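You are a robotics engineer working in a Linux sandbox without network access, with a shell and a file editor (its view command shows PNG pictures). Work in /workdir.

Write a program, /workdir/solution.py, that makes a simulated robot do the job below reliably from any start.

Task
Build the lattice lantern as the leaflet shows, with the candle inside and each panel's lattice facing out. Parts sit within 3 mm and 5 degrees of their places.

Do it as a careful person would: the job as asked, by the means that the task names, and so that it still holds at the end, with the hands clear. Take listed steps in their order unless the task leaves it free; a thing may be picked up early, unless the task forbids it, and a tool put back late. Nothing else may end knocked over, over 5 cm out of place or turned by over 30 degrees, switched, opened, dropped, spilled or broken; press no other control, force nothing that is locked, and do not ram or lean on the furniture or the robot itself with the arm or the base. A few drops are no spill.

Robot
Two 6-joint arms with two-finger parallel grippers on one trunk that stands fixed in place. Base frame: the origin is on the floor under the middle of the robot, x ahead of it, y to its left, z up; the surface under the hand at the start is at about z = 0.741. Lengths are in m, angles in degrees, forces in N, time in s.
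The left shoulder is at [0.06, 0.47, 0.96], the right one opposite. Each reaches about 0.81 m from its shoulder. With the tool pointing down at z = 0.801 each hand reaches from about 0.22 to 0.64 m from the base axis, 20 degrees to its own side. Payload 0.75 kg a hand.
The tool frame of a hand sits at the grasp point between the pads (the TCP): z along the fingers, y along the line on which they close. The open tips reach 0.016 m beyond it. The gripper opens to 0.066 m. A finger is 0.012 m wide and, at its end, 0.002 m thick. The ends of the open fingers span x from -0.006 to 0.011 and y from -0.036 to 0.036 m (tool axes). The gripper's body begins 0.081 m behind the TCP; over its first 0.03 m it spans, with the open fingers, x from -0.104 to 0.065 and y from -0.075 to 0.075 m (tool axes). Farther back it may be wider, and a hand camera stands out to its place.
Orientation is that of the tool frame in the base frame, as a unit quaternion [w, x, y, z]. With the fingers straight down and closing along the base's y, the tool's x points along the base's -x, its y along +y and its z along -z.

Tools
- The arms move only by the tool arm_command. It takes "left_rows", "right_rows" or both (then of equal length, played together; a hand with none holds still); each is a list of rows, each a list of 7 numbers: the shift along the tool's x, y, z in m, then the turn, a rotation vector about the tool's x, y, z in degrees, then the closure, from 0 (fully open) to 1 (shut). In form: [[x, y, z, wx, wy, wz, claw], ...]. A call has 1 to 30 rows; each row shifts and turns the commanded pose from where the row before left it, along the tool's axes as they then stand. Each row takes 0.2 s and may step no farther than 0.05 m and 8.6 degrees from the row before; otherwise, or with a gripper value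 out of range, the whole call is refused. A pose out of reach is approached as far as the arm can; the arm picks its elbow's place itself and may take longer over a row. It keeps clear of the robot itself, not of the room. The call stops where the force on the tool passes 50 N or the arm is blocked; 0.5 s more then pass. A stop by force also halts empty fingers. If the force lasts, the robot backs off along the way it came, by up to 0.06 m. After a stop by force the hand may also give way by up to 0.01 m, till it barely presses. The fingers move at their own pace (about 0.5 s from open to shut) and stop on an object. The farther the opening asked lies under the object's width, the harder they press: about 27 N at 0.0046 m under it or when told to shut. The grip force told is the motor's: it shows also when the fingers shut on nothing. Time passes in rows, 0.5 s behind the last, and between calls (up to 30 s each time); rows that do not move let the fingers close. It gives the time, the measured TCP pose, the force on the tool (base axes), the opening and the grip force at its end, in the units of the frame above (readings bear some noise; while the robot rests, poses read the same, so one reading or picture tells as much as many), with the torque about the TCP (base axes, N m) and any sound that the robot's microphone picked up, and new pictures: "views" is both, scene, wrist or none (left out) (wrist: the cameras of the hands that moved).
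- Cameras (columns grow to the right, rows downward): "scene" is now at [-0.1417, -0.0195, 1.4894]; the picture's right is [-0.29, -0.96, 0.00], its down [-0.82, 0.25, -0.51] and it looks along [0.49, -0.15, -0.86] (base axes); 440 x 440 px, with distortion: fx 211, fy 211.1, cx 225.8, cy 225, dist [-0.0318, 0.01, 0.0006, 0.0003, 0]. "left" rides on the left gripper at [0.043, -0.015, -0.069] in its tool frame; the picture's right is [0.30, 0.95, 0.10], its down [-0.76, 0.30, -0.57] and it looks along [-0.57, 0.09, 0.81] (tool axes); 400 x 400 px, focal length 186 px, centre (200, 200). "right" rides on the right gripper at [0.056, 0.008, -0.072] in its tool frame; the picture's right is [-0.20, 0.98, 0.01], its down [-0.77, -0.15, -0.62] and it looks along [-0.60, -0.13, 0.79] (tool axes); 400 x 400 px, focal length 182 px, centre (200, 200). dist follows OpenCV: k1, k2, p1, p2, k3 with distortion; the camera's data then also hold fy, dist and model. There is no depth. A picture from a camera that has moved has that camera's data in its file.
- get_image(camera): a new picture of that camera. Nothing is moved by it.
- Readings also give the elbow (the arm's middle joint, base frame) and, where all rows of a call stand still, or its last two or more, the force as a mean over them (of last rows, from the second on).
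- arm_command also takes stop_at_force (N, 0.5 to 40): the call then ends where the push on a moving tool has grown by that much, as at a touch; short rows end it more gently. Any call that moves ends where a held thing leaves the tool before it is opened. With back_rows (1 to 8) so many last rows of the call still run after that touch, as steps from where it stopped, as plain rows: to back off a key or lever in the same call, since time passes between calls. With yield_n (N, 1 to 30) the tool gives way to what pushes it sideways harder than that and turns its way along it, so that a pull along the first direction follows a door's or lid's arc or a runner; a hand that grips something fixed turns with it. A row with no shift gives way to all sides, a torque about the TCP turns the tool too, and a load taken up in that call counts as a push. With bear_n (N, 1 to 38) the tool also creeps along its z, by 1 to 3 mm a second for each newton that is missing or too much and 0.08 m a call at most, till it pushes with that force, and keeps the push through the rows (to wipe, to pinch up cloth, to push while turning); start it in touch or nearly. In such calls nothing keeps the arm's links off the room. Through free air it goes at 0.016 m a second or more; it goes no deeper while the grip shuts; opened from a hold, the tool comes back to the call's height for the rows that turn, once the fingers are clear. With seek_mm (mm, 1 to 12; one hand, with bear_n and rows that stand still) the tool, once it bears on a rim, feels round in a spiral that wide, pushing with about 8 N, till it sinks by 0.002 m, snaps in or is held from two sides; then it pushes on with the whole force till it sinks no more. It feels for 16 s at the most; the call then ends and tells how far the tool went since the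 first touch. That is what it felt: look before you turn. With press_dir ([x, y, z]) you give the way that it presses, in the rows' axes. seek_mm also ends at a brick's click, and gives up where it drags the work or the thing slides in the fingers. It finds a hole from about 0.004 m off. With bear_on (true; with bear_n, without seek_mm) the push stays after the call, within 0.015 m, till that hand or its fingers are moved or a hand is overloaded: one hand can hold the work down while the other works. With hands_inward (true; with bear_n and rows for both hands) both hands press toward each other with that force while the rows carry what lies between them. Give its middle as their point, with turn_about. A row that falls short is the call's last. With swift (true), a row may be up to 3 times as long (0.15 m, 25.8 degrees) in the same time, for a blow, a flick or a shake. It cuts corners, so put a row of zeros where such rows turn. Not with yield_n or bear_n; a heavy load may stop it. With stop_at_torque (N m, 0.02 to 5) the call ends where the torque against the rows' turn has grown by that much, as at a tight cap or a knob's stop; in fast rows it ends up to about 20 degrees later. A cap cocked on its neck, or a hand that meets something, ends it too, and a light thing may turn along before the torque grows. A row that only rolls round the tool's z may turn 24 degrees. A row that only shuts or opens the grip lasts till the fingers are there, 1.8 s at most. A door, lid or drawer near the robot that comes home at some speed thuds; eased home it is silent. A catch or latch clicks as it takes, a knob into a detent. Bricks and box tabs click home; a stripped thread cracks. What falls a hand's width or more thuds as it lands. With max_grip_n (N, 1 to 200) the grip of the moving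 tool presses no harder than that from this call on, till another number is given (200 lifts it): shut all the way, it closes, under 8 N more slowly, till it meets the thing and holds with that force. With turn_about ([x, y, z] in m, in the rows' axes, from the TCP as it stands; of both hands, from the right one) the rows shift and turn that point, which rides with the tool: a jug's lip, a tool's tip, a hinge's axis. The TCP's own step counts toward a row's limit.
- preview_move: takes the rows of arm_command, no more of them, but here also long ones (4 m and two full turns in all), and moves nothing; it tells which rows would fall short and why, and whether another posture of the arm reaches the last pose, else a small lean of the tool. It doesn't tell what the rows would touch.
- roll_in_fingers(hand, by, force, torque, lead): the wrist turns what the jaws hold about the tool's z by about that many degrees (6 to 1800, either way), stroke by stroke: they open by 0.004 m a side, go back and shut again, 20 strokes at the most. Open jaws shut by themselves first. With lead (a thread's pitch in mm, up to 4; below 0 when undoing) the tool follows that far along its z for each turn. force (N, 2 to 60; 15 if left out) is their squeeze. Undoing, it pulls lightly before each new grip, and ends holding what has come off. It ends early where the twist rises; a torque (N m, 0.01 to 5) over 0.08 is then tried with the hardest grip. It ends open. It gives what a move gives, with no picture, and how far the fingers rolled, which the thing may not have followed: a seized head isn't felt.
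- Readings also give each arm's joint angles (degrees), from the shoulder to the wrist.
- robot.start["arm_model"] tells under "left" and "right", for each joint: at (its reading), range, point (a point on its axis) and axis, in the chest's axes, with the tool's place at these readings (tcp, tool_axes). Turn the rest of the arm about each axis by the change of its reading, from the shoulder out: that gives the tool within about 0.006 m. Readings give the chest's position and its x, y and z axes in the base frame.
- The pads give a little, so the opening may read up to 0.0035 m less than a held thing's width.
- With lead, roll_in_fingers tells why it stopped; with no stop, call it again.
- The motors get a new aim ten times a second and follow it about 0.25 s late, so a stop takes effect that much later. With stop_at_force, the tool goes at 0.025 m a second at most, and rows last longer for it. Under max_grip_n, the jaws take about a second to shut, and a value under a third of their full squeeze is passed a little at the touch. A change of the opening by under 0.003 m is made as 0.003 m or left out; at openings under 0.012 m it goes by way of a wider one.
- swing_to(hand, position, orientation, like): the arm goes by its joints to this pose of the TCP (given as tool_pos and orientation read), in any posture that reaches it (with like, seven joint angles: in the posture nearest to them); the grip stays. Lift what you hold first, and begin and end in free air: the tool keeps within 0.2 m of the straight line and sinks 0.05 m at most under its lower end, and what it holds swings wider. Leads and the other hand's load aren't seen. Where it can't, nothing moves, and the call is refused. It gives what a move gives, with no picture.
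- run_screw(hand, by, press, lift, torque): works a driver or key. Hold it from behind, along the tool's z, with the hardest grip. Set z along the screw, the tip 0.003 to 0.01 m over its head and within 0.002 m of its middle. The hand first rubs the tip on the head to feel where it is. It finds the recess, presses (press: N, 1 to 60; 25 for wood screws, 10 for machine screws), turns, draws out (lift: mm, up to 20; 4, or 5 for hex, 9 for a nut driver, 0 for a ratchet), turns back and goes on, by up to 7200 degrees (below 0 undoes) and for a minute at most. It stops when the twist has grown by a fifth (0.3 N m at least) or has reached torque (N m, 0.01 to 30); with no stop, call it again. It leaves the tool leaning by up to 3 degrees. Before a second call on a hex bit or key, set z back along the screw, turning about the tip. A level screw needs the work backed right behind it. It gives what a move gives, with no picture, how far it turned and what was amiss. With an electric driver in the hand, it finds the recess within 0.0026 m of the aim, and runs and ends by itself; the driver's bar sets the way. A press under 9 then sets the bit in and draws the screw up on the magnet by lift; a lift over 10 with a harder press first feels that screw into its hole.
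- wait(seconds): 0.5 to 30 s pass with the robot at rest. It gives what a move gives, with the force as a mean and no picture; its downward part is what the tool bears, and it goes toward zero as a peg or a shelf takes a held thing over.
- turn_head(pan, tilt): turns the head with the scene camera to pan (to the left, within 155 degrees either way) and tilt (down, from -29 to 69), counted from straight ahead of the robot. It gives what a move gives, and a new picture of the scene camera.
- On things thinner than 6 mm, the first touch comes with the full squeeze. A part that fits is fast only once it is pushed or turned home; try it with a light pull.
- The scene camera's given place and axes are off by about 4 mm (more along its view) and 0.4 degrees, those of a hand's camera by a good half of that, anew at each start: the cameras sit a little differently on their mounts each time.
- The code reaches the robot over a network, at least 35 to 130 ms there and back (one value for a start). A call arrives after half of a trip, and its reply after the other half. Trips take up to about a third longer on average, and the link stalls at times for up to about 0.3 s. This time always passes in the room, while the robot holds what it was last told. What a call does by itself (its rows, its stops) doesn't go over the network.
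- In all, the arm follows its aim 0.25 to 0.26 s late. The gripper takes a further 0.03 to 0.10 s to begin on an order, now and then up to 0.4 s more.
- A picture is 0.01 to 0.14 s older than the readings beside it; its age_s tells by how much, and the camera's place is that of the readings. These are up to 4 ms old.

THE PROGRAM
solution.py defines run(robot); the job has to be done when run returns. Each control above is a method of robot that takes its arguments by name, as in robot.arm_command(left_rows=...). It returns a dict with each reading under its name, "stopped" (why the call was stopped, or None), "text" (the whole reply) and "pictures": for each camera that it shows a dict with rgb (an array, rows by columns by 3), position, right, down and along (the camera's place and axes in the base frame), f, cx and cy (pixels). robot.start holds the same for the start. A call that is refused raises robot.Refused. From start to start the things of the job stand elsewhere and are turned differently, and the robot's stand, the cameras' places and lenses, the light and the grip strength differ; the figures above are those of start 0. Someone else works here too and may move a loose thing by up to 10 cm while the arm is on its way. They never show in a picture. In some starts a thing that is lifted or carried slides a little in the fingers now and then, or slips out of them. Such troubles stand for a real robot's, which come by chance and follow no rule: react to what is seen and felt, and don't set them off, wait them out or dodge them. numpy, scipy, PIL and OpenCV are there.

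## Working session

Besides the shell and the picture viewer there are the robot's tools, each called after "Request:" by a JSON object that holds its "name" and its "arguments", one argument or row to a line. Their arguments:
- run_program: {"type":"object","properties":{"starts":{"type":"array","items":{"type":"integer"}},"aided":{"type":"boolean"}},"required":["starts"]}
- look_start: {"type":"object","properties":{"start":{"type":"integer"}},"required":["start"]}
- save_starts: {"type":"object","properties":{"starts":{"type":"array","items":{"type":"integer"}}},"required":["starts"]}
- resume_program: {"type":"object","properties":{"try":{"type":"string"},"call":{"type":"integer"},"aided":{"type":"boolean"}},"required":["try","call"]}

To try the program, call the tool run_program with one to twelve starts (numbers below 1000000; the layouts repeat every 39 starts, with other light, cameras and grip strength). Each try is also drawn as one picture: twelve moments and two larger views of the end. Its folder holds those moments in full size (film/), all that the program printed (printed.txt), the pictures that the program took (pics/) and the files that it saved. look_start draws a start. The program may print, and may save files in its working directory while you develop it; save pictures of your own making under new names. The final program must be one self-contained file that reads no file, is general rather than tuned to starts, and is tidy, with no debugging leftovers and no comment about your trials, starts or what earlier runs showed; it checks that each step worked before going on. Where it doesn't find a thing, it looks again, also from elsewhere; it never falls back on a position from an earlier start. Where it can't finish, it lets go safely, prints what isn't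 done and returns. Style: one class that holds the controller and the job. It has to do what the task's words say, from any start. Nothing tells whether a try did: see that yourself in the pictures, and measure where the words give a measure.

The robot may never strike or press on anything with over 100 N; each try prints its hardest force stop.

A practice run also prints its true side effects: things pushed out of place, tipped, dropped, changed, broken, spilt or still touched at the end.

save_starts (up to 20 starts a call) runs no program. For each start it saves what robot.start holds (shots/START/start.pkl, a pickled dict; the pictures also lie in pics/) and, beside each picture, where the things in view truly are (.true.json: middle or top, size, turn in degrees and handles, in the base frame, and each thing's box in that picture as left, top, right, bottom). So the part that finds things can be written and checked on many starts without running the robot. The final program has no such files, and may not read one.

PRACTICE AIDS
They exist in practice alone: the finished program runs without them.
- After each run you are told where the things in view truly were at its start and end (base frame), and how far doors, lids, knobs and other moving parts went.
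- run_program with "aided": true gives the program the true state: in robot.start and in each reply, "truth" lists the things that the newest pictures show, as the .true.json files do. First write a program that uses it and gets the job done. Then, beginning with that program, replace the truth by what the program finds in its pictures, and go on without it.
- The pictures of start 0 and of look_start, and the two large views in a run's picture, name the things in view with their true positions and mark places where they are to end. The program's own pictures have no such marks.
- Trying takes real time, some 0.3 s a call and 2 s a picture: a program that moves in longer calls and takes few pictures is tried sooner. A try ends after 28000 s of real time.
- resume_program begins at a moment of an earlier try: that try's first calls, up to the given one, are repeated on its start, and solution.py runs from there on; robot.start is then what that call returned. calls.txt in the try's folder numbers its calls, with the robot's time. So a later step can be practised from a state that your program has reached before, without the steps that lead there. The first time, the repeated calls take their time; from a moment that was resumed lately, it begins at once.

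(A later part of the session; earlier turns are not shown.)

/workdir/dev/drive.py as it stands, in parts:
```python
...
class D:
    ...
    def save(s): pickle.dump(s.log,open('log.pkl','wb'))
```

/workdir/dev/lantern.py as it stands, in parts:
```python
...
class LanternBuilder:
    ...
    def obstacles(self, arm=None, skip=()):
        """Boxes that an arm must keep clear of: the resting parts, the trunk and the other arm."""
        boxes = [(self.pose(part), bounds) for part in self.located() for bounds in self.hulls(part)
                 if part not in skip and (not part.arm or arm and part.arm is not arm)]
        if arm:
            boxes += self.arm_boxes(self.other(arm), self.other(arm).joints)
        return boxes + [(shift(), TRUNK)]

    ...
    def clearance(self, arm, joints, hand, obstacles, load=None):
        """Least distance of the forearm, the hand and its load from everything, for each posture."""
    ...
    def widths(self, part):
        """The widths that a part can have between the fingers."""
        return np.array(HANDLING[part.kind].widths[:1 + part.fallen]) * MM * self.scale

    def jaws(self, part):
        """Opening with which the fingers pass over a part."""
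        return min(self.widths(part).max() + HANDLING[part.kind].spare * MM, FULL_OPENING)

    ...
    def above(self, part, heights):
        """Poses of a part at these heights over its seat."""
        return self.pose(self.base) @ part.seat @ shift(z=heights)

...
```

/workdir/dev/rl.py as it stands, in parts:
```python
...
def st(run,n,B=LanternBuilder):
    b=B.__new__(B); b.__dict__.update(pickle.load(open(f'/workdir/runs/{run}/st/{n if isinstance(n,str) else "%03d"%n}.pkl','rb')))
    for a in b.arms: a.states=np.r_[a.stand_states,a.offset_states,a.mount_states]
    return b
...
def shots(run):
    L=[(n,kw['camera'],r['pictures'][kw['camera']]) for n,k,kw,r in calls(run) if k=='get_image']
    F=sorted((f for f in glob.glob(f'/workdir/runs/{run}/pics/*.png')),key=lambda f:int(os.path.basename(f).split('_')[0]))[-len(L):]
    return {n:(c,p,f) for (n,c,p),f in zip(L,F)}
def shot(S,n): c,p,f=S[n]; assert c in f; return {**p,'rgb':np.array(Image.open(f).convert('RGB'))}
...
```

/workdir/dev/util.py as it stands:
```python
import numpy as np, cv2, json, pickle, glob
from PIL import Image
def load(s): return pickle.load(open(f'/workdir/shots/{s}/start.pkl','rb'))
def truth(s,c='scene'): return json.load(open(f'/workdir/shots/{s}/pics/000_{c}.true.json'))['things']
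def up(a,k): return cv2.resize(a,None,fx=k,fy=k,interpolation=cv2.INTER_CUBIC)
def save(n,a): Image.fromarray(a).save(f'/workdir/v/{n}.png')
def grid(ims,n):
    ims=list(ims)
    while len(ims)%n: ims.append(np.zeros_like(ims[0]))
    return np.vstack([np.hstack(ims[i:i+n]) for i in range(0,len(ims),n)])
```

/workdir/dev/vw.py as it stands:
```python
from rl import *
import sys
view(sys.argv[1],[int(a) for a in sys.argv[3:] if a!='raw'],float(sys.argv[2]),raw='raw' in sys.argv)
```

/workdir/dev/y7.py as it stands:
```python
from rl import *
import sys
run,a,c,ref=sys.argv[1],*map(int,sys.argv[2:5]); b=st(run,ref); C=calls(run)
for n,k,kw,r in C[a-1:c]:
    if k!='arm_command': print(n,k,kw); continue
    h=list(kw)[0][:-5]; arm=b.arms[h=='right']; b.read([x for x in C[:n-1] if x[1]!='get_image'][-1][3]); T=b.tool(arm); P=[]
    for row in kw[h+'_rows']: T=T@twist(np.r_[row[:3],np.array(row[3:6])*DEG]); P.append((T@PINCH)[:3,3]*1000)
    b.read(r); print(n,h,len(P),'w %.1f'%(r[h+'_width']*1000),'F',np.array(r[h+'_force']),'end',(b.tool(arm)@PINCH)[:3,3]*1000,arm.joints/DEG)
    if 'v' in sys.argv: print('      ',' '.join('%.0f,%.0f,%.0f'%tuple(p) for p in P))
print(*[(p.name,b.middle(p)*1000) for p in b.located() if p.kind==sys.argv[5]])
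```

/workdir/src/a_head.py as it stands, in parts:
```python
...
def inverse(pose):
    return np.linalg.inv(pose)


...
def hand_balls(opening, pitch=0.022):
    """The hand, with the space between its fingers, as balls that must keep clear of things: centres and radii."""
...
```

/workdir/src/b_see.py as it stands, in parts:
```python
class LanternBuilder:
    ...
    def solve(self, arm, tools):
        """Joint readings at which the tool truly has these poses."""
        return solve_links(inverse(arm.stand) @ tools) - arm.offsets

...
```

```bash
cd /workdir/runs/028_start38; sed -n '/=== step rail/,$p' log.txt | grep -v -E "refit handle|low " | cut -c1-150 | head -90
```

```text
505 === step rail cpu=62 s=0.9294 z=0.7377
511    missed left handle 1:1
511   refit rail 1 0.54 [0.1 0.2 0.  0.  0.  0.1]
511  pick rail 1 left tilt 0 [-13.    0.    6.8] skew 0
515    missed left handle 1:2
515    confirm rail 1 0.57 [372.6 172.5] 94.6
520   closed w=17.4 [-0.2  0.   0.4 -0.1 -0.1 -0. ]
521  insert rail 1 left [  0.   48.3 122.7]
526   refit rail 1 0.47 [ 0.2  0.2  0.4  0.2 -0.   0.1]
526    confirm base 1 0.43 [362.8 -41.4] 8.9 now [-1.2 -1.7 29.4  0.5  0.1 -0.3]
529   refit rail 1 0.46 [-0.  -0.2  0.1 -0.6  0.2 -0.1]
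529    confirm base 1 0.49 [362.9 -41.1] 8.9 now [ 0.4  2.7 12.6  0.5  0.5  0. ]
533   refit rail 1 0.47 [ 0.3  0.2 -0.4  0.1 -0.1 -0. ]
533    confirm base 1 0.48 [362.9 -41.3] 8.9 now [ 0.2  0.1  5.9  0.1 -0.2  0. ]
533       peck 12 drift [-0. -0.] IN
534   PECKS rail 1 0
538  check rail 1
538   refit rail 1 0.44 [ 0.1  0.1  0.6 -0.7  0.3 -0.2]
538  placed rail 1
538 === step rail cpu=67 s=0.9293 z=0.7376
543   refit rail 2 0.55 [-0.1  0.2  0.   0.   0.  -0.1]
543  pick rail 2 right tilt 0 [13.   0.   6.8] skew 0
547    confirm rail 2 0.55 [ 449.6 -345.1] -7.7
557   closed w=17.7 [ 0.2  0.4  0.4  0.1 -0.1  0.2]
558  insert rail 2 right [ -0.  -48.3 122.7]
564   refit rail 2 0.48 [ 0.9 -0.  -0.  -0.2 -0.   0.2]
564    confirm base 1 0.43 [363.3 -41.4] 9.1 now [ 1.8 -2.1 27.6  0.4 -0.   0.2]
567   refit rail 2 0.46 [ 0.  -0.1 -0.1  0.1 -0.1  0. ]
567    confirm base 1 0.42 [363.2 -41.4] 9.0 now [-0.1 -0.6 17.7 -0.1 -0.1  0.4]
571       rub [-2.3 -2.3 11.8 -0.3  0.8 -0.2]
576    missed right panel 4:1
576   refit rail 2 0.46 [ 0.7 -0.  -1.2  0.3 -5.3  0.2]
576    confirm base 1 0.43 [362.9 -41.5] 8.8 now [-2.8 -1.6  7.6 -0.4 -4.4 -0.2]
576       peck 12 drift [-0. -0.] IN
580    missed right base 1:1
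580   refit rail 2 0.44 [ 0.8 -0.1 -0.5 -0.  -4.6  0.1]
580    confirm base 1 0.44 [362.2 -41.4] 8.7 now [ 0.8 -1.  11.6 -0.4 -4.4 -0.2]
588    missed right base 1:1
588   refit rail 2 0.45 [ 0.3  0.2 -0.6  0.  -1.5  0.1]
588    confirm base 1 0.44 [362.3 -41.5] 8.8 now [-0.5  0.8  5.  -0.3 -1.1 -0.2]
588       peck 12 drift [-0. -0.] IN
589   PECKS rail 2 1
593    missed right base 1:1
593  check rail 2
593   refit rail 2 0.49 [-0.4  0.   0.4 -0.4 -0.3 -0. ]
593  placed rail 2
593 === step handle cpu=70 s=0.9296 z=0.7377
599  pick handle 1 left tilt 12 [ 0.   0.  12.5] skew 0
602    confirm handle 1 0.65 [445.9 182. ] 96.1
607   closed w=10.0 [ 1.1 -0.7  0.9  0.   0.2  0. ]
608  insert handle 1 left [  0.    0.  126.4]
614    confirm base 1 0.46 [362.3 -41.6] 8.9 now [-2.8  1.6 29.9  1.5  0.5  0.1]
617    confirm base 1 0.44 [362.3 -41.6] 8.9 now [ 4.4 -0.3 12.7  1.4 -0.9 -0.4]
621       rub [-1.7 -1.4  4.5 -0.4  0.2 -0. ]
626    missed right handle 1:1
627    confirm base 1 0.46 [362.8 -43.6] 8.9 now [ 2.8  0.1 13.9 -0.6 -1.4  0. ]
627       peck 10 drift [-0. -0.] [-1.7 -1.4]
629       rub [-3.8 -0.4  7.9 -0.1  1.3 -0.2]
634    missed right handle 1:1
635    confirm base 1 0.45 [363.4 -43.6] 9.0 now [ 0.8  2.1 14.4  4.5 -1.  -0. ]
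635       peck 10 drift [-0.4 -0.4] [-3.8 -0.4]
641       rub [-1.6 -0.2  4.7 -0.1  0.4  0. ]
647    confirm base 1 0.44 [363.7 -46.3] 9.1 now [ 3.6 -1.2 13.7  1.3 -1.3  0.6]
647       peck 10 drift [-0.4 -0.4] [-1.6 -0.2]
649       rub [-3.7 -0.3  8.  -0.3  1.  -0.1]
655    confirm base 1 0.45 [364.1 -46.6] 9.1 now [-1.1  0.  18.  -2.8  0.7 -0.1]
655       peck 10 drift [-0.1  0.2] [-3.7 -0.3]
662       rub [-2.  -2.1  5.2 -0.4  0.8 -0. ]
668    confirm base 1 0.46 [364.5 -46.8] 9.1 now [ 0.3 -1.2 13.4 -3.1 -1.   0.3]
668       peck 10 drift [-0.7  0.5] [-2.  -2.1]
672    confirm base 1 0.46 [364.5 -46.9] 9.1 now [ 1.3  1.1  3.2  3.6 -3.1 -0.9]
675    confirm base 1 0.43 [364.5 -46.8] 9.1 now [ 0.4  0.4 16.3 -3.2  0.3  0.6]
675       peck 10 drift [-1.1 -0.1] [-0.1 -0. ]
681       rub [-3.3  0.4  5.7 -0.1  0.7 -0.1]
687    confirm base 1 0.44 [364.5 -46.5] 9.2 now [-0.2  1.4 14.6  1.3 -1.4 -0.2]
687       peck 10 drift [0.8 0.5] [-3.3  0.4]
689       rub [-0.3 -1.1  4.6 -0.3  0.6  0.1]
695    confirm base 1 0.46 [364.3 -46.9] 9.0 now [ 1.6 -2.  15.4 -1.1 -1.5  0.7]
695       peck 10 drift [-1.   0.4] [-0.3 -1.1]
695   PECKS handle 8 7
696 PRINT Trouble: handle 1 does not go into its seat
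703   refit base 1 0.45 [ 0.   0.3  0.   0.   0.  -0.1]
703 === step handle cpu=77 s=0.9296 z=0.7376
703  insert handle 1 left [  0.    0.  126.4]
708    confirm base 1 0.47 [364.1 -47.2] 9.0 now [ 0.7  1.4 23.5  4.4 -1.  -1. ]
711    confirm base 1 0.46 [364.2 -47.3] 9.0 now [ 0.1 -0.4 16.2  0.4  0.1  0.1]
713       rub [-1.3 -0.6  5.3  0.1  0.3  0. ]
719    confirm base 1 0.47 [364.8 -48.9] 9.5 now [ 1.2 -0.3 16.1 -0.2 -1.5 -0.4]
719       peck 10 drift [-0. -0.] [-1.3 -0.6]
721       rub [-0.9 -0.2  7.  -0.3  0.4  0. ]
```

```bash
cd /workdir/dev; cat > r6.py <<'E'
# in-hand pose along a run: tool's y in the part's axes, and the fingers' midplane offset
from rl import *
import sys
run,a,c=sys.argv[1],*map(int,sys.argv[2:4])
for f in sorted(glob.glob(f'/workdir/runs/{run}/st/[0-9]*.pkl'),key=lambda f:int(os.path.basename(f)[:-4])):
    n=int(os.path.basename(f)[:-4])
    if a<=n<=c:
        b=st(run,n)
        for arm in b.arms:
            if arm.part and os.path.exists(f'/workdir/runs/{run}/st/{n+1:03d}.pkl'):
                g=inverse(arm.part.local)@PINCH; print(n,arm.part.name,'y:',np.degrees(g[:3,1])[[0,2]],'at',g[:3,3]*1000,'tilt %.1f'%np.degrees(np.arcsin(g[0,2])),'w %.1f'%(arm.opening*1000))
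E
python r6.py 028_start38 608 900 | cut -c1-100; python vw.py 028_start38 1.3 616 646 671 672 686 718
```

```text
613 handle 1 y: [0. 0.] at [-1.2  0.  11.9] tilt -12.2 w 10.0
616 handle 1 y: [ 0.3 -1.6] at [-0.3 -0.3 12. ] tilt -11.8 w 10.0
626 handle 1 y: [-0.2 -2.7] at [-1.2 -1.  12.3] tilt -12.2 w 10.0
634 handle 1 y: [-0.3 -2.1] at [-1.1 -1.1 11.7] tilt -13.1 w 10.0
646 handle 1 y: [-0.6 -6.4] at [-1.3 -0.9 11.4] tilt -13.9 w 10.0
654 handle 1 y: [-0.3 -7.5] at [-1.6 -0.7 11.4] tilt -14.9 w 10.0
667 handle 1 y: [ 0.  -4.9] at [-1.  -0.4 10.9] tilt -14.5 w 10.0
671 handle 1 y: [ 0.3 -1.7] at [-0.6 -0.2 11. ] tilt -15.3 w 10.0
674 handle 1 y: [-0.8 -5.5] at [-1.3 -0.6 11.1] tilt -18.8 w 10.0
686 handle 1 y: [ 0.2 -2.3] at [-0.8 -0.2 10.8] tilt -18.6 w 10.0
694 handle 1 y: [ 0.1 -3.2] at [-0.8 -0.5 11. ] tilt -19.6 w 10.0
707 handle 1 y: [ 0.3 -2.3] at [-0.9 -0.4 10.7] tilt -20.9 w 10.0
710 handle 1 y: [-0.6 -6.3] at [-0.4 -0.6 10.5] tilt -21.3 w 10.0
718 handle 1 y: [-0.4 -6.6] at [-0.6 -0.8 10.2] tilt -21.3 w 10.0
726 handle 1 y: [-0.6 -6.3] at [-0.5 -0.5 10. ] tilt -22.7 w 10.0
734 handle 1 y: [-0.  -6.5] at [-0.4 -0.8 10.2] tilt -24.1 w 10.0
743 handle 1 y: [-0.3 -7.2] at [-0.4 -0.9 10. ] tilt -25.2 w 10.0
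752 handle 1 y: [-0.7 -6.3] at [-0.4 -0.6  9.9] tilt -26.3 w 10.0
762 handle 1 y: [-0.5 -6.8] at [-0.4 -0.8 10.3] tilt -26.1 w 10.0
770 handle 1 y: [-0.6 -7.2] at [-0.2 -0.9 10.3] tilt -27.5 w 10.0
778 handle 1 y: [-0.8 -6.8] at [-0.4 -0.8 10.2] tilt -29.3 w 10.0
791 handle 1 y: [-0.8 -6.7] at [-0.2 -0.6  9.9] tilt -31.2 w 10.0
794 handle 1 y: [-1.4 -7. ] at [-1.5  0.7 12. ] tilt -30.4 w 10.0
802 handle 1 y: [-0.4 -6.6] at [-0.8  0.1 10.4] tilt -29.5 w 10.0
810 handle 1 y: [-0.5 -7.2] at [-0.7 -0.3 11.5] tilt -32.3 w 10.0
820 handle 1 y: [-0.2 -6.5] at [-0.9 -0.5 11.3] tilt -36.4 w 10.0
830 handle 1 y: [ 0.4 -7.3] at [-1.1  0.5 10.8] tilt -38.2 w 10.0
840 handle 1 y: [ 0.5 -8.1] at [-0.8  0.5 10.5] tilt -37.4 w 10.0
851 handle 1 y: [-0.4 -2.6] at [-1.1 -0.2 10.6] tilt -39.1 w 10.0
```

View /workdir/v/a.png

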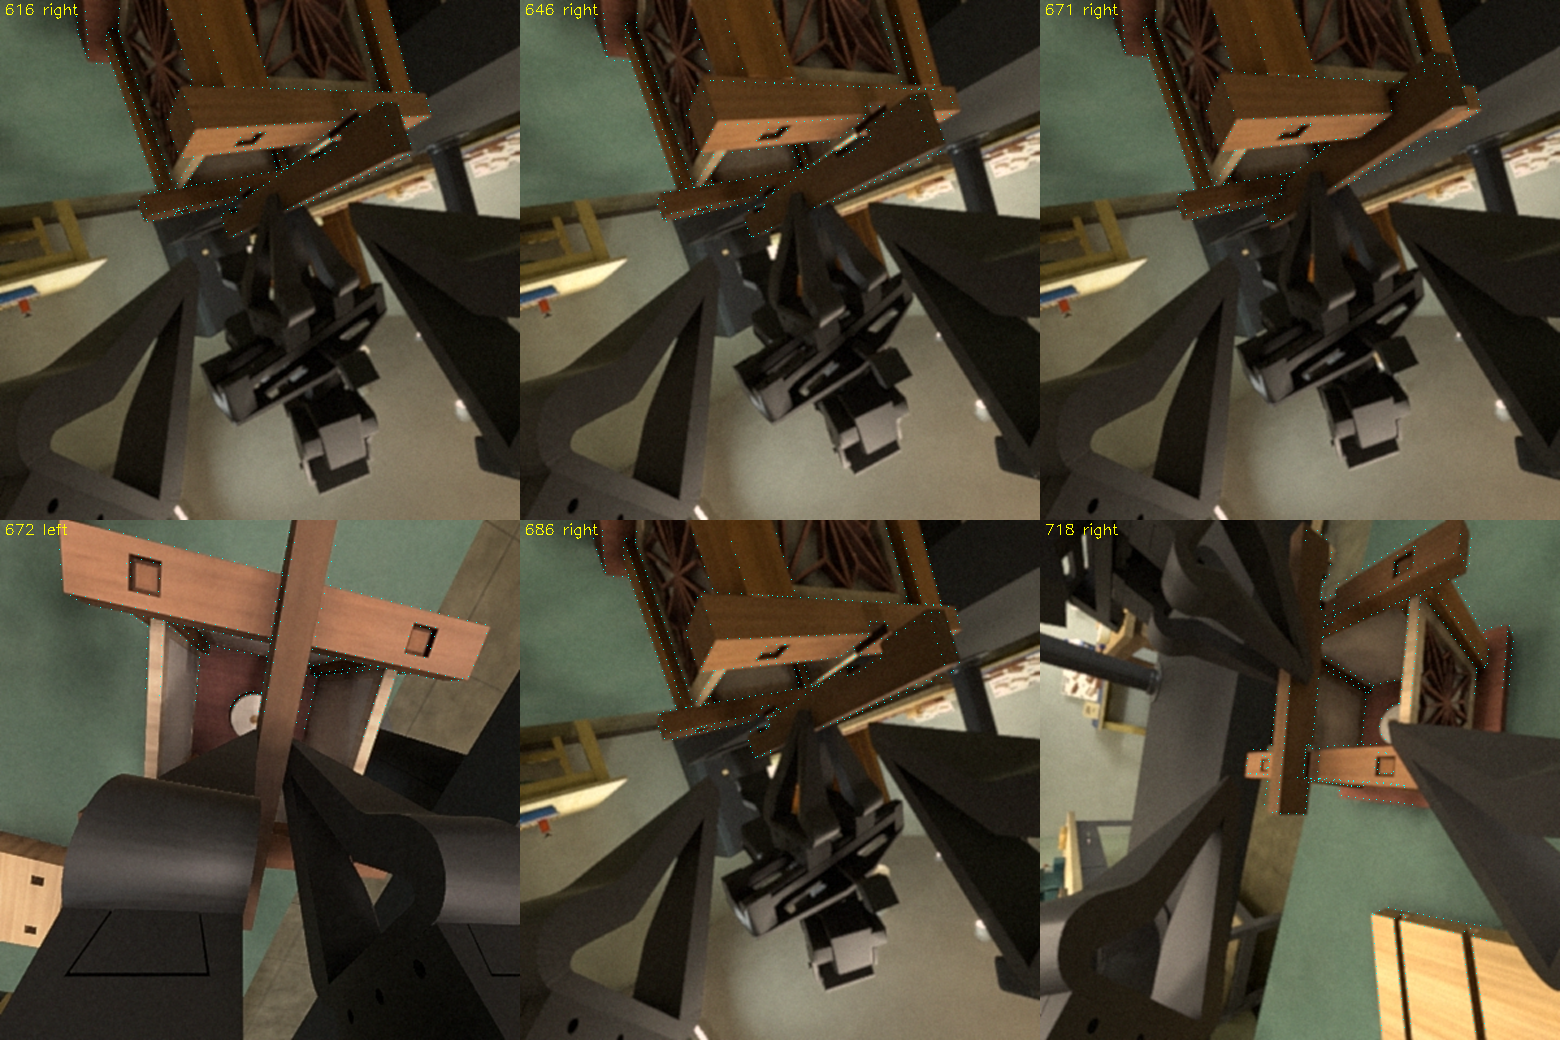

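```bash
cd /workdir/dev; cat > r7.py <<'E'
from rl import *
import sys,collections
D=collections.defaultdict(list)
for d in sorted(glob.glob('/workdir/runs/028_*')):
    run=os.path.basename(d); seq=collections.defaultdict(list)
    for f in sorted(glob.glob(d+'/st/[0-9]*.pkl'),key=lambda f:int(os.path.basename(f)[:-4])):
        n=int(os.path.basename(f)[:-4])
        if not os.path.exists(f'{d}/st/{n+1:03d}.pkl'): continue
        b=st(run,n)
        for arm in b.arms:
            if arm.part:
                p=arm.part; G=inverse(PINCH)@p.local; y=G[1,:3]; k=abs(y).argmax(); ax=G[:3,k]*np.sign(y[k])
                g=inverse(G); 
                seq[p.name].append([np.degrees(ax[2]),np.degrees(ax[0]),g[k,3]*np.sign(y[k])*1000,arm.opening*1000-b.widths(p)[0]*1000,n])
    for name,L in seq.items():
        L=np.array(L); 
        if len(L)>1 and name[:2]!='ca':
            D[name.split()[0]].append(np.r_[L[1,:4],L[-1,:3],len(L)])
            if abs(L[:,:2]).max()>2.5 or abs(L[:,2]).max()>1.5 or len(L)>8: print(run,name,len(L),int(L[0,4]),'max',abs(L[:,:3]).max(0),'w',L[:,3].min().round(1),L[:,3].max().round(1))
for k,L in D.items(): L=np.array(L); print(k,len(L),'median',np.median(L,0),'\n   p80 abs',np.percentile(abs(L),80,0),'max',abs(L).max(0))
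E
timeout 280 python r7.py
```

```text
028_start27 panel 2 4 513 max [0.8 0.2 1.8] w -1.2 -1.2
028_start31 panel 2 4 427 max [0.7 0.1 1.6] w -1.1 -1.1
028_start31 rail 1 3 475 max [4.7 0.9 0.4] w -1.3 -1.3
028_start31 handle 1 9 545 max [1.4 1.  0.4] w -1.1 -1.1
028_start32 panel 3 4 357 max [0.6 0.6 1.7] w -1.2 -1.2
028_start32 panel 2 6 406 max [0.5 0.9 1.6] w -1.2 -1.2
028_start32 rail 1 5 515 max [2.6 1.3 0.4] w -1.0 -1.0
028_start32 handle 1 6 596 max [3.1 0.3 0.5] w -1.0 -1.0
028_start34 post 1 4 163 max [0.3 0.2 1.6] w -0.9 -0.9
028_start34 panel 2 4 542 max [0.7 0.3 2.1] w -1.0 -1.0
028_start35 panel 1 4 452 max [0.8 0.7 1.6] w -1.2 -1.2
028_start37 rail 2 5 622 max [7.2 1.6 0.3] w -0.8 -0.1
028_start37 handle 1 3 678 max [4.7 0.5 0.1] w -1.0 -1.0
028_start38 post 3 3 252 max [0.6 0.9 2.4] w -1.1 -1.1
028_start38 panel 3 4 476 max [0.5 0.1 1.8] w -1.2 -1.2
028_start38 handle 1 29 613 max [7.3 5.3 1.1] w -1.2 -1.2
028_start40 post 3 3 283 max [0.5 0.7 1.8] w -0.5 -0.5
028_start40 panel 1 6 473 max [1.2 0.6 2.3] w -1.0 -1.0
028_start42 panel 3 15 384 max [4.8 0.6 0.5] w -1.2 -1.2
028_start42 rail 2 12 660 max [6.3 4.1 7. ] w -8.8 1.0
028_start43 panel 1 13 349 max [1.  1.  0.5] w -1.2 -1.2
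028_start43 handle 1 4 1073 max [2.7 2.2 0.2] w -1.2 -1.2
post 48 median [ 0.1 -0.1  0.1 -0.8  0.1  0.   0.2  3. ] 
   p80 abs [0.6 0.7 0.4 1.  0.5 0.8 0.4 4. ] max [1.5 1.7 2.4 1.1 1.3 1.9 1.4 5. ]
panel 46 median [ 0.2 -0.1 -0.3 -1.2  0.2  0.  -0.2  4. ] 
   p80 abs [0.8 0.5 0.9 1.2 0.7 0.4 1.  4. ] max [ 1.7  1.1  2.2  1.3  1.9  1.   2.2 15. ]
rail 22 median [-0.   0.  -0.  -1.  -0.1  0.   0.   3. ] 
   p80 abs [0.7 0.5 0.2 1.2 0.8 0.5 0.3 4.6] max [ 6.5  4.1  4.   1.3  4.7  1.5  0.4 12. ]
handle 10 median [-1.   0.1 -0.  -1.1 -1.8 -0.1 -0.1  3.5] 
   p80 abs [1.6 0.7 0.2 1.2 2.7 0.9 0.3 6.6] max [ 2.8  1.1  0.3  1.2  4.7  2.2  0.4 29. ]
```

```bash
cd /workdir/dev; python r6.py 028_start42 380 500 | cut -c1-100; sed -n '/^38[0-9]  insert/,$p' ../runs/028_start42/log.txt | cut -c1-130 | head -24;  python vw.py 028_start42 1.3 384 385 387 388 395 396
```

```text
384 panel 3 y: [0. 0.] at [ -0.3   0.  101.3] tilt -24.2 w 4.8
387 panel 3 y: [0.2 1.2] at [ -0.2   0.2 101.5] tilt -24.6 w 4.8
392 panel 3 y: [0.2 1.2] at [ -0.3   0.4 101.1] tilt -24.4 w 4.8
400 panel 3 y: [2.  4.3] at [-0.9  0.1 99.1] tilt -26.9 w 4.8
410 panel 3 y: [1.6 4.4] at [-0.9 -0.3 98.8] tilt -26.4 w 4.8
418 panel 3 y: [1.6 4.4] at [-1.1 -0.1 99.7] tilt -26.2 w 4.8
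428 panel 3 y: [1.5 4.4] at [-1.  -0.2 99.2] tilt -25.9 w 4.8
436 panel 3 y: [1.6 4.4] at [-1.   0.1 99.3] tilt -25.7 w 4.8
445 panel 3 y: [1.5 4.5] at [-0.8 -0.  99.4] tilt -25.5 w 4.8
453 panel 3 y: [1.7 4.5] at [-0.9  0.  99.4] tilt -25.2 w 4.8
463 panel 3 y: [1.7 4.5] at [-1.6  0.1 99.8] tilt -24.9 w 4.8
478 panel 3 y: [1.7 4.5] at [-1.1 -0.  98.8] tilt -24.6 w 4.8
481 panel 3 y: [0.5 0.8] at [ -0.5  -0.5 101.4] tilt -22.2 w 4.8
485 panel 3 y: [0.4 0.6] at [ -0.4  -0.3 101.4] tilt -22.3 w 4.8
493 panel 3 y: [0.4 0.7] at [ -1.   -0.1 101.8] tilt -22.0 w 4.8
381  insert panel 3 right [51.9 -0.  22. ]
385   refit panel 3 0.51 [ 0.8 -2.5 -0.1 -1.4 -0.6  0.4]
385    confirm base 1 0.41 [381.  -13.4] 12.0 now [  2.4  -2.4 133.6  -1.5  -0.7  -0. ]
386       low  127.8 [  0.2   1.3 125.4  -0.3  -0.2  -0.1]
388   refit panel 3 0.52 [-0.2 -0.7  0.7 -0.3  0.1  0.3]
388    confirm base 1 0.40 [381.  -13.4] 11.9 now [ -0.4   1.1 126.   -0.3   0.1   0. ]
393   refit panel 3 0.51 [ 5.4 -5.5  2.5 -3.4 -3.1  1.1]
393    confirm base 1 0.39 [381.  -13.4] 11.9 now [  6.2  -5.1 117.4  -3.2  -2.6   1.4]
393       peck 121 drift [-0. -0.] IN
395       rub [ -1.8   1.2 110.1   0.5   0.5  -0.2]
399       low  116.8 [ -1.1  -1.  116.2   0.2   0.2  -0.2]
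401   refit panel 3 0.55 [-0.8 -0.   0.4 -0.2  0.4 -0.4]
401    confirm base 1 0.38 [380.6 -13.6] 12.1 now [ -2.   -0.3 116.6   0.2   0.7  -0.8]
401       peck 110 drift [-0. -0.] [-1.8  1.2]
405       rub [ -2.4   2.7 110.2   0.2   1.   -0.4]
409       low  116.8 [ -0.7  -0.3 115.6  -0.4   0.   -0.1]
411   refit panel 3 0.54 [ 0.3 -0.5 -0.9 -0.2 -0.4  0. ]
411    confirm base 1 0.39 [380.7 -13.5] 12.2 now [ -0.7  -0.7 114.7  -0.4   0.2  -0.2]
411       peck 110 drift [-0.8  0.6] [-2.4  2.7]
413       rub [ -2.8   0.4 109.6   0.4   0.8   0. ]
417       low  116.8 [ -1.8  -0.1 115.6   0.1   0.2   0.3]
419   refit panel 3 0.54 [-0.7 -0.   0.5 -0.1  0.3 -0.1]
419    confirm base 1 0.37 [380.5 -13.7] 12.1 now [ -2.8   0.3 116.1   0.1   0.5   0.4]
419       peck 110 drift [-0.6  1.3] [-2.8  0.4]
```

View /workdir/v/a.png

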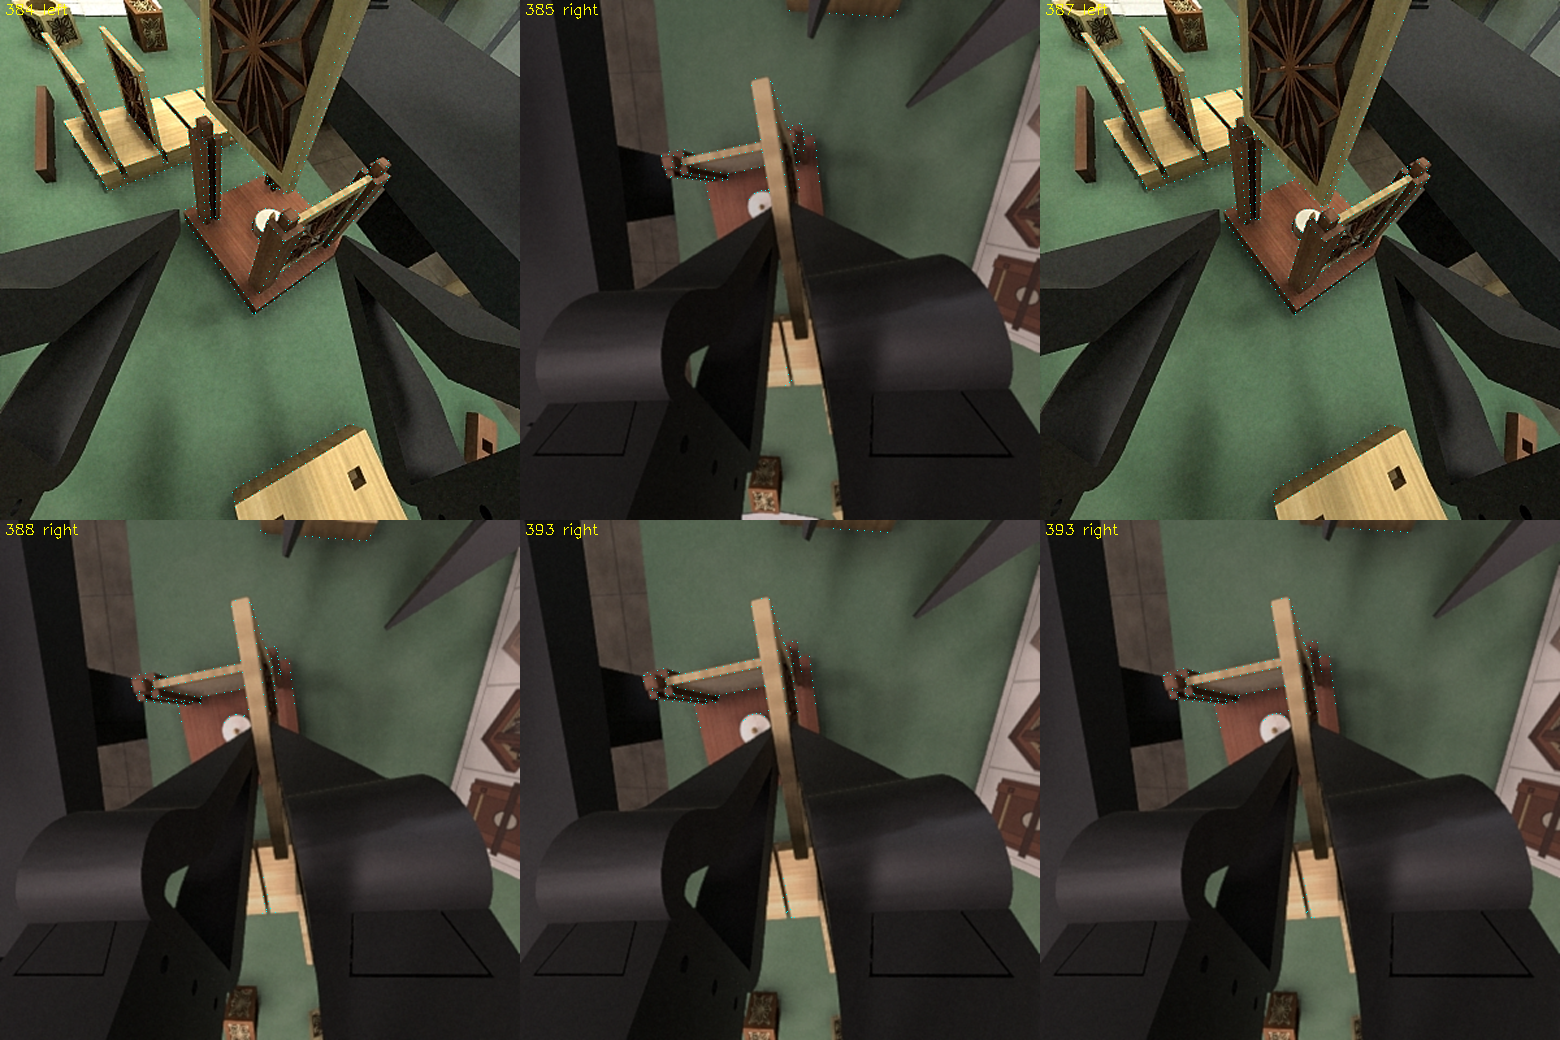

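```bash
cd /workdir/runs; sed -n '/insert handle/,$p' 028_start31/log.txt | cut -c1-130 | head -30; echo; awk '$1>=375 && $1<=420' 028_start43/log.txt | grep -v -E "low |refit panel" | cut -c1-130 | head -30;  awk '$1>=535 && $1<=556' 028_start43/log.txt | cut -c1-130 | head
```

```text
541  insert handle 1 right [  0.    0.  136.9]
546   refit handle 1 0.49 [ 0.2  0.3  0.5  1.1  0.1 -0.3]
546    confirm base 1 0.51 [340.2 -78.5] 81.4 now [ 1.8  1.2 30.3  1.7 -0.8 -0.5]
547       low  17.1 [ 0.2 -0.6 18.8 -0.1 -0.1  0. ]
549   refit handle 1 0.48 [-0.5  0.5  0.   0.7 -0.2 -0.5]
549    confirm base 1 0.51 [340.1 -78.5] 81.4 now [-0.3 -0.4 18.9  0.1 -0.2 -0.2]
554   refit handle 1 0.48 [-0.3  0.4 -0.1  0.3  2.2 -0.4]
554    confirm base 1 0.49 [339.6 -78. ] 81.4 now [-0.4 -0.   3.3 -0.7  2.2 -0.5]
554       peck 10 drift [-0. -0.] IN
555       low  -1.5 [ 0.1 -0.9  3.4 -0.4  0.2 -0.2]
556       low  -3.5 [-0.1 -1.6  3.5 -0.7  0.2 -0.2]
557       low  -5.5 [-0.1 -1.7  3.3 -0.7  0.2 -0.2]
558       low  -7.5 [-0.3 -2.4  3.2 -0.9  0.2 -0.3]
558   PECKS handle 1 0
562  check handle 1
562   refit handle 1 0.51 [ 0.1 -0.   3.5 -1.1  2.4  0.3]
566   refit handle 1 0.49 [ 0.1 -0.1 -0.1 -0.  -0.1  0.1]
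569   refit handle 1 0.47 [ 0.1  0.   0.1 -0.   0.   0. ]
571 PRINT Trouble: handle 1 does not sit in its seat
571 === step handle cpu=65 s=1.0066 z=0.7414
575   refit base 1 0.48 [ 0.  -0.   0.   0.   0.   0.1]
575  pick handle 1 right tilt 0 [ 0.   0.  12.1] skew 0
579    confirm base 1 0.51 [340.2 -78.5] 81.4
585   closed w=11.0 [-0.4  0.   1.2 -0.2  0.1 -0.2]
586  insert handle 1 right [  0.    0.  136.9]
590   refit handle 1 0.45 [ 0.3 -0.3  0.  -1.2  0.  -0.4]
590    confirm base 1 0.51 [340.2 -78.6] 81.5 now [ 0.6 -0.6 26.6 -1.8 -0.1 -0.4]
591       low  17.1 [-0.1  0.3 17.2  0.   0.  -0.4]
593   refit handle 1 0.44 [-0.2 -0.   0.3 -0.6 -0.   0.1]
593    confirm base 1 0.50 [340.3 -78.6] 81.4 now [-0.1  0.3 17.3  0.2  0.  -0.6]

375    missed right base 1:1
375    confirm base 1 0.34 [351.2  -8.3] -175.3 now [ -0.3   0.2 110.6   0.3   2.   -1.1]
375       peck 110 drift [-0. -0.] [-4.   2.9]
381    confirm base 1 0.39 [350.6  -9.9] -175.4 now [ 0.  -0.7 98.6 -0.1 -0.2  0.2]
381       peck 110 drift [-0.7  0.7] IN
388    missed left base 1:1
389    missed right base 1:2
389    confirm base 1 0.26 [350.6  -9.9] -175.4 now [ 6.1 -0.  12.2  1.1 -4.1 -0.2]
392    missed left base 1:3
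393    missed right base 1:4
393    confirm base 1 0.25 [350.6  -9.9] -175.4 now [ 9.6 -1.1 11.2 -0.5 -5.1  0.1]
396    missed left base 1:5
397    missed right base 1:6
397    confirm base 1 0.25 [350.6  -9.9] -175.4 now [10.4 -1.6 10.5  0.  -5.8  0.5]
400    missed left base 1:7
401    missed right base 1:8
401    confirm base 1 0.21 [350.6  -9.9] -175.4 now [12.1 -0.6  9.6 -0.6 -7.   0.4]
401   PECKS panel 3 1
402 PRINT Trouble: base 1 is not where it was
406   detect base 1 scene 0.20 [352.8 -17.6]
410   refit base 1 0.45 [5.9 0.8 0.  0.  0.  0.7]
410 === step panel cpu=56 s=0.9621 z=0.7336
410  insert panel 1 right [-50.    0.   21.2]
415    confirm base 1 0.42 [346.9 -18.7] -178.7 now [  2.8  -6.9 123.8  -0.9  -1.5   0.2]
418    confirm base 1 0.40 [346.9 -18.7] -178.7 now [ -0.1  -1.2 124.8  -0.1   0.2  -0.9]
540   refit rail 1 0.52 [-0.   0.2  0.   0.   0.  -0.1]
540  pick rail 1 right tilt 0 [13.5  0.   6.9] skew 0
543    missed right rail 1:1
543    confirm rail 1 -0.00 [ 390.6 -319.6] 22.2
543 PRINT Trouble: rail 1 is not where it was
543 === step rail cpu=68 s=0.9621 z=0.7336
548   refit rail 2 0.55 [ 0.4 -0.4  0.   0.   0.   0.1]
548  pick rail 2 left tilt 0 [-13.5   0.    6.9] skew 0
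552    confirm rail 2 0.57 [515.8 345.2] 109.7
```

```bash
cd /workdir/runs; awk '$1>=346 && $1<=401' 028_start43/log.txt | grep -v missed | cut -c1-130; cd ../dev; python y7.py 028_start43 376 391 381 base | cut -c1-150; python vw.py 028_start43 1.3 374 380 388 389 400 401
```

```text
346  insert panel 1 right [-50.    0.   21.2]
350   refit panel 1 0.50 [ 1.6 -2.4 -0.1 -1.2 -0.9 -0.4]
350    confirm base 1 0.38 [350.5 -10.9] -176.6 now [  1.3  -1.4 134.   -1.   -0.5  -0.3]
351       low  123.4 [  0.2  -0.2 123.4  -0.3   0.1   0.2]
353   refit panel 1 0.50 [-0.3  0.3 -0.3  0.   0.3 -0.2]
353    confirm base 1 0.39 [350.5 -11. ] -176.5 now [ -0.1   0.2 123.4  -0.3   0.2   0.2]
360   refit panel 1 0.48 [ 0.3 -0.3 -0.3 -0.1 -0.1  0. ]
360    confirm base 1 0.39 [350.5 -10.9] -176.3 now [  0.1   0.4 111.6  -0.1   0.1  -0.1]
360       peck 121 drift [-0. -0.] IN
369       rub [ -4.    2.9 106.2   0.8   1.   -0.1]
373       low  112.8 [ -1.    1.  110.3   0.1   0.2  -0. ]
375   refit panel 1 0.48 [-3.  -0.2 -0.5 -0.   1.8 -0.3]
375    confirm base 1 0.34 [351.2  -8.3] -175.3 now [ -0.3   0.2 110.6   0.3   2.   -1.1]
375       peck 110 drift [-0. -0.] [-4.   2.9]
381   refit panel 1 0.50 [ 0.5 -0.   0.2 -0.1 -0.3 -0.1]
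381    confirm base 1 0.39 [350.6  -9.9] -175.4 now [ 0.  -0.7 98.6 -0.1 -0.2  0.2]
381       peck 110 drift [-0.7  0.7] IN
382       low  78.6 [ 0.5  0.  78.  -0.1 -0.1  0.1]
383       low  58.0 [ 0.7  0.7 57.7 -0.1 -0.  -0.1]
384       low  37.7 [ 0.8  1.  38.9  0.  -0.1 -0.1]
385       low  18.9 [ 0.6  1.2 19.9  0.1  0.  -0.1]
386       low  -0.1 [-5.9  2.9 11.2  0.9  1.1  0.1]
387       low  14.2 [-0.6 -2.2 11.5  0.  -0.   0.1]
389   refit panel 1 0.53 [ 5.9  2.   0.6  1.1 -3.3 -0.3]
389    confirm base 1 0.26 [350.6  -9.9] -175.4 now [ 6.1 -0.  12.2  1.1 -4.1 -0.2]
390       low  -3.5 [-5.2  2.1  8.9  0.5  1.1  0. ]
391       low  11.9 [-0.9 -1.  10.5 -0.1  0.2  0.1]
393   refit panel 1 0.55 [ 9.1  0.4  0.8  0.1 -4.6 -0.2]
393    confirm base 1 0.25 [350.6  -9.9] -175.4 now [ 9.6 -1.1 11.2 -0.5 -5.1  0.1]
394       low  -5.5 [-2.3  2.3  7.9  0.8  0.6 -0.2]
395       low  10.9 [ 1.3 -1.3 10.2  0.  -0.2  0.1]
397   refit panel 1 0.56 [ 9.7  0.5  1.1  0.1 -5.6  0.4]
397    confirm base 1 0.25 [350.6  -9.9] -175.4 now [10.4 -1.6 10.5  0.  -5.8  0.5]
398       low  -7.5 [-3.8  3.3  6.7  0.5  0.7 -0.5]
399       low  9.7 [-0.2 -0.3  7.6 -0.2 -0.2 -0.1]
401   refit panel 1 0.56 [11.3  0.3  2.  -0.  -6.6  0.5]
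401    confirm base 1 0.21 [350.6  -9.9] -175.4 now [12.1 -0.6  9.6 -0.6 -7.   0.4]
401   PECKS panel 3 1
376 right 5 w 4.6 F [-10.1 -13.7  -4.3] end [401.3  -6.4 964.3] [ 51.   41.4  43.9   8.2  86.9 138.7]
377 right 5 w 4.6 F [-7.2 -8.9 -3.5] end [401.2  -4.8 964.2] [ 51.2  41.6  43.5   8.   87.  138.8]
378 right 6 w 4.6 F [ 7.9 11.   1.6] end [400.9  -4.8 964.4] [ 51.3  41.6  43.4   7.8  87.1 138.9]
379 right 10 w 4.6 F [11.5 14.7  2.9] end [400.4  -5.6 951.9] [ 51.3  41.6  45.9   7.8  85.2 138.7]
380 get_image {'camera': 'left'}
381 get_image {'camera': 'right'}
382 right 13 w 4.6 F [2.3 3.  3.1] end [401.2  -6.2 931.2] [ 51.1  41.5  49.9   8.   81.2 138.1]
383 right 9 w 4.6 F [2.9 2.8 3.4] end [401.8  -6.5 911. ] [ 51.1  41.8  53.3   8.   77.4 137.9]
384 right 9 w 4.6 F [1.8 2.4 3.2] end [401.9  -6.5 892.2] [ 51.1  42.3  55.9   8.   74.2 137.6]
385 right 8 w 4.6 F [1.7 2.6 4.8] end [401.9  -6.4 873.2] [ 51.1  43.1  58.2   8.1  71.1 137.2]
386 right 8 w 4.6 F [ 3.6  4.3 12.3] end [401.9  -1.8 864.4] [ 51.3  43.4  59.6   8.5  68.1 136.8]
387 right 7 w 4.6 F [-1.9 -1.5 -5.7] end [398.6  -5.5 864.7] [ 51.4  43.4  59.4   8.2  69.7 137.1]
388 get_image {'camera': 'left'}
389 get_image {'camera': 'right'}
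390 right 9 w 4.6 F [7.3 7.6 4.8] end [401.5  -2.8 861.5] [ 49.8  42.   63.5  13.3  64.2 133.1]
391 right 6 w 4.6 F [ 1.8  2.  -4. ] end [399.6  -5.7 863.2] [ 49.8  41.9  63.1  13.   65.7 133.4]
('base 1', array([350.5, -10. , 744.2]))
```

View /workdir/v/a.png

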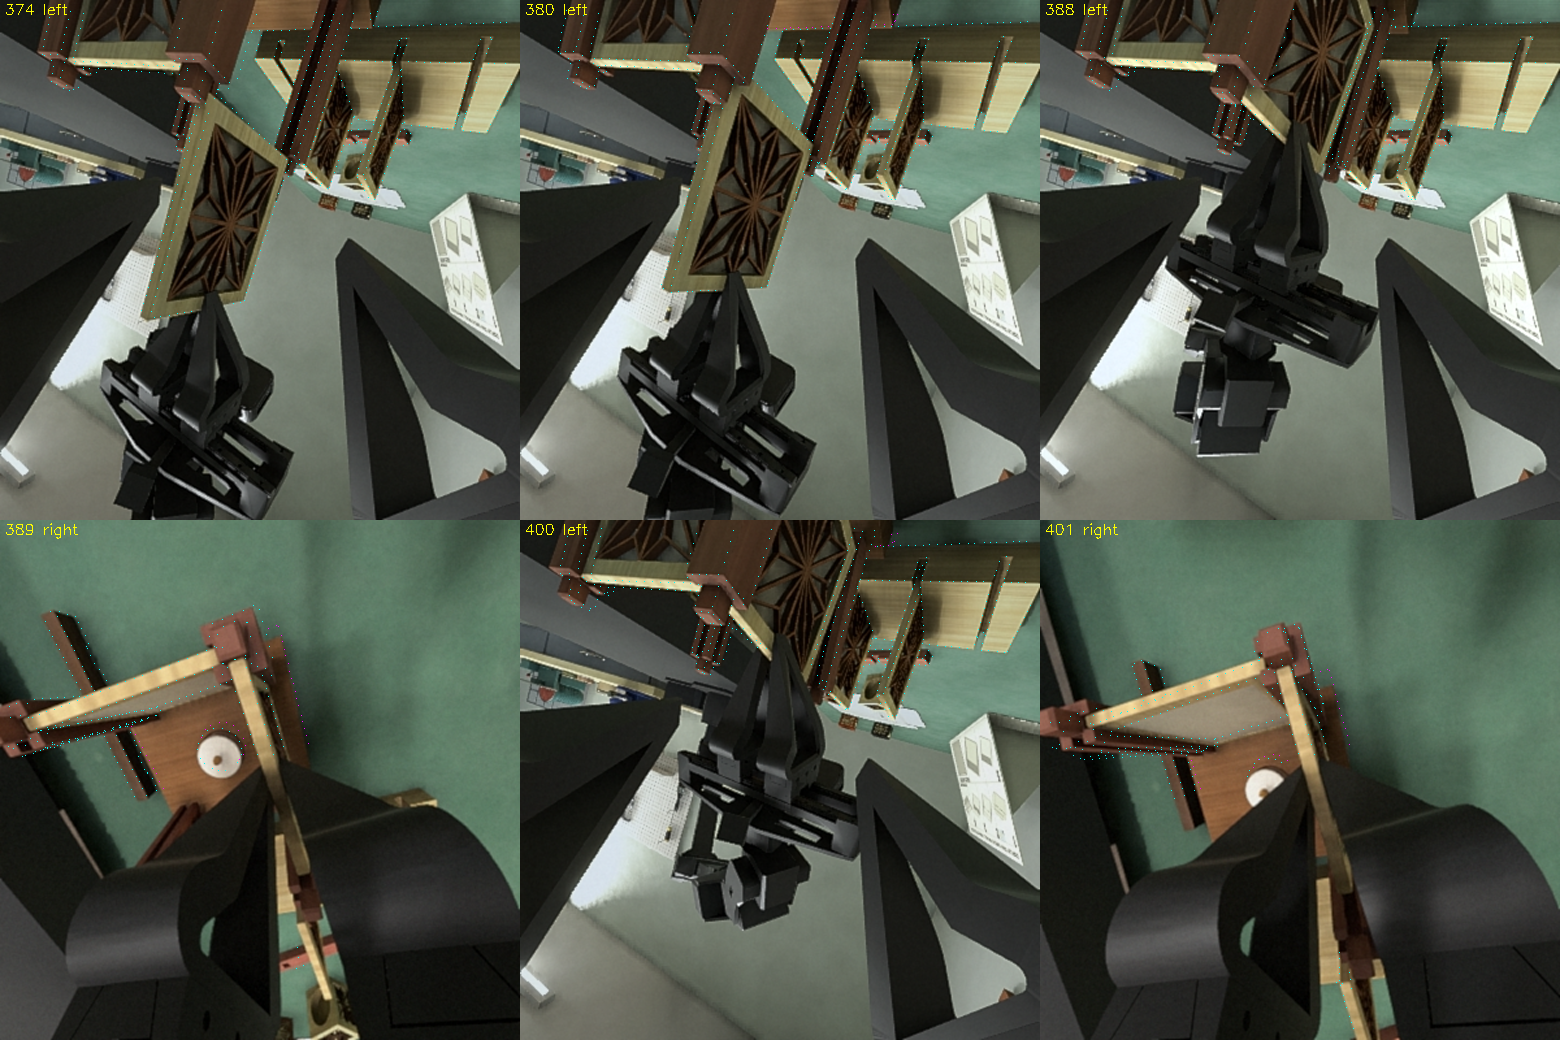

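```bash
cd /workdir/dev; python r6.py 028_start43 346 401 | cut -c1-100; cat > r8.py <<'E'
from rl import *
import sys
run,n,m=sys.argv[1],int(sys.argv[2]),sys.argv[3]; b=st(run,n); b.room=st(run,m).room; arm=[a for a in b.arms if a.part][0]; part=arm.part
depths=np.linspace(0,.018,7)
print(b.clearance(arm,b.solve(arm,b.above(part,depths)@inverse(part.local)),hand_balls(b.jaws(part),FINE),b.obstacles(arm))*1000)
S=shots(run); ims=[]
for k in map(int,sys.argv[4:]):
    ims.append(cv2.resize(shot(S,k)['rgb'][:200,120:320],None,fx=3.5,fy=3.5,interpolation=cv2.INTER_CUBIC))
save('a',grid([(255*(i/255.)**.6).astype(np.uint8) for i in ims],2))
E
python r8.py 028_start43 381 end 388 400
```

```text
349 panel 1 y: [0. 0.] at [ 0.8  0.  97.8] tilt -12.0 w 4.6
352 panel 1 y: [-0.3  1.1] at [ 0.5  0.4 97.7] tilt -12.4 w 4.6
359 panel 1 y: [-0.3  1. ] at [ 0.5  0.2 97.9] tilt -12.3 w 4.6
374 panel 1 y: [-0.2  1.1] at [ 0.5  0.3 98. ] tilt -12.3 w 4.6
380 panel 1 y: [-0.3  1.1] at [ 0.6  0.5 98.6] tilt -10.6 w 4.6
388 panel 1 y: [-0.3  1.1] at [ 0.4  0.5 98.9] tilt -10.6 w 4.6
392 panel 1 y: [-0.4  0.1] at [ 1.2  0.4 98.3] tilt -14.6 w 4.6
396 panel 1 y: [-0.3  0.2] at [ 0.   0.1 97.7] tilt -19.7 w 4.6
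400 panel 1 y: [-0.   0.2] at [-0.9 -0.1 97. ] tilt -25.2 w 4.6
[10.5 12.6 14.8 17.1 19.5 22.  24.6]
```

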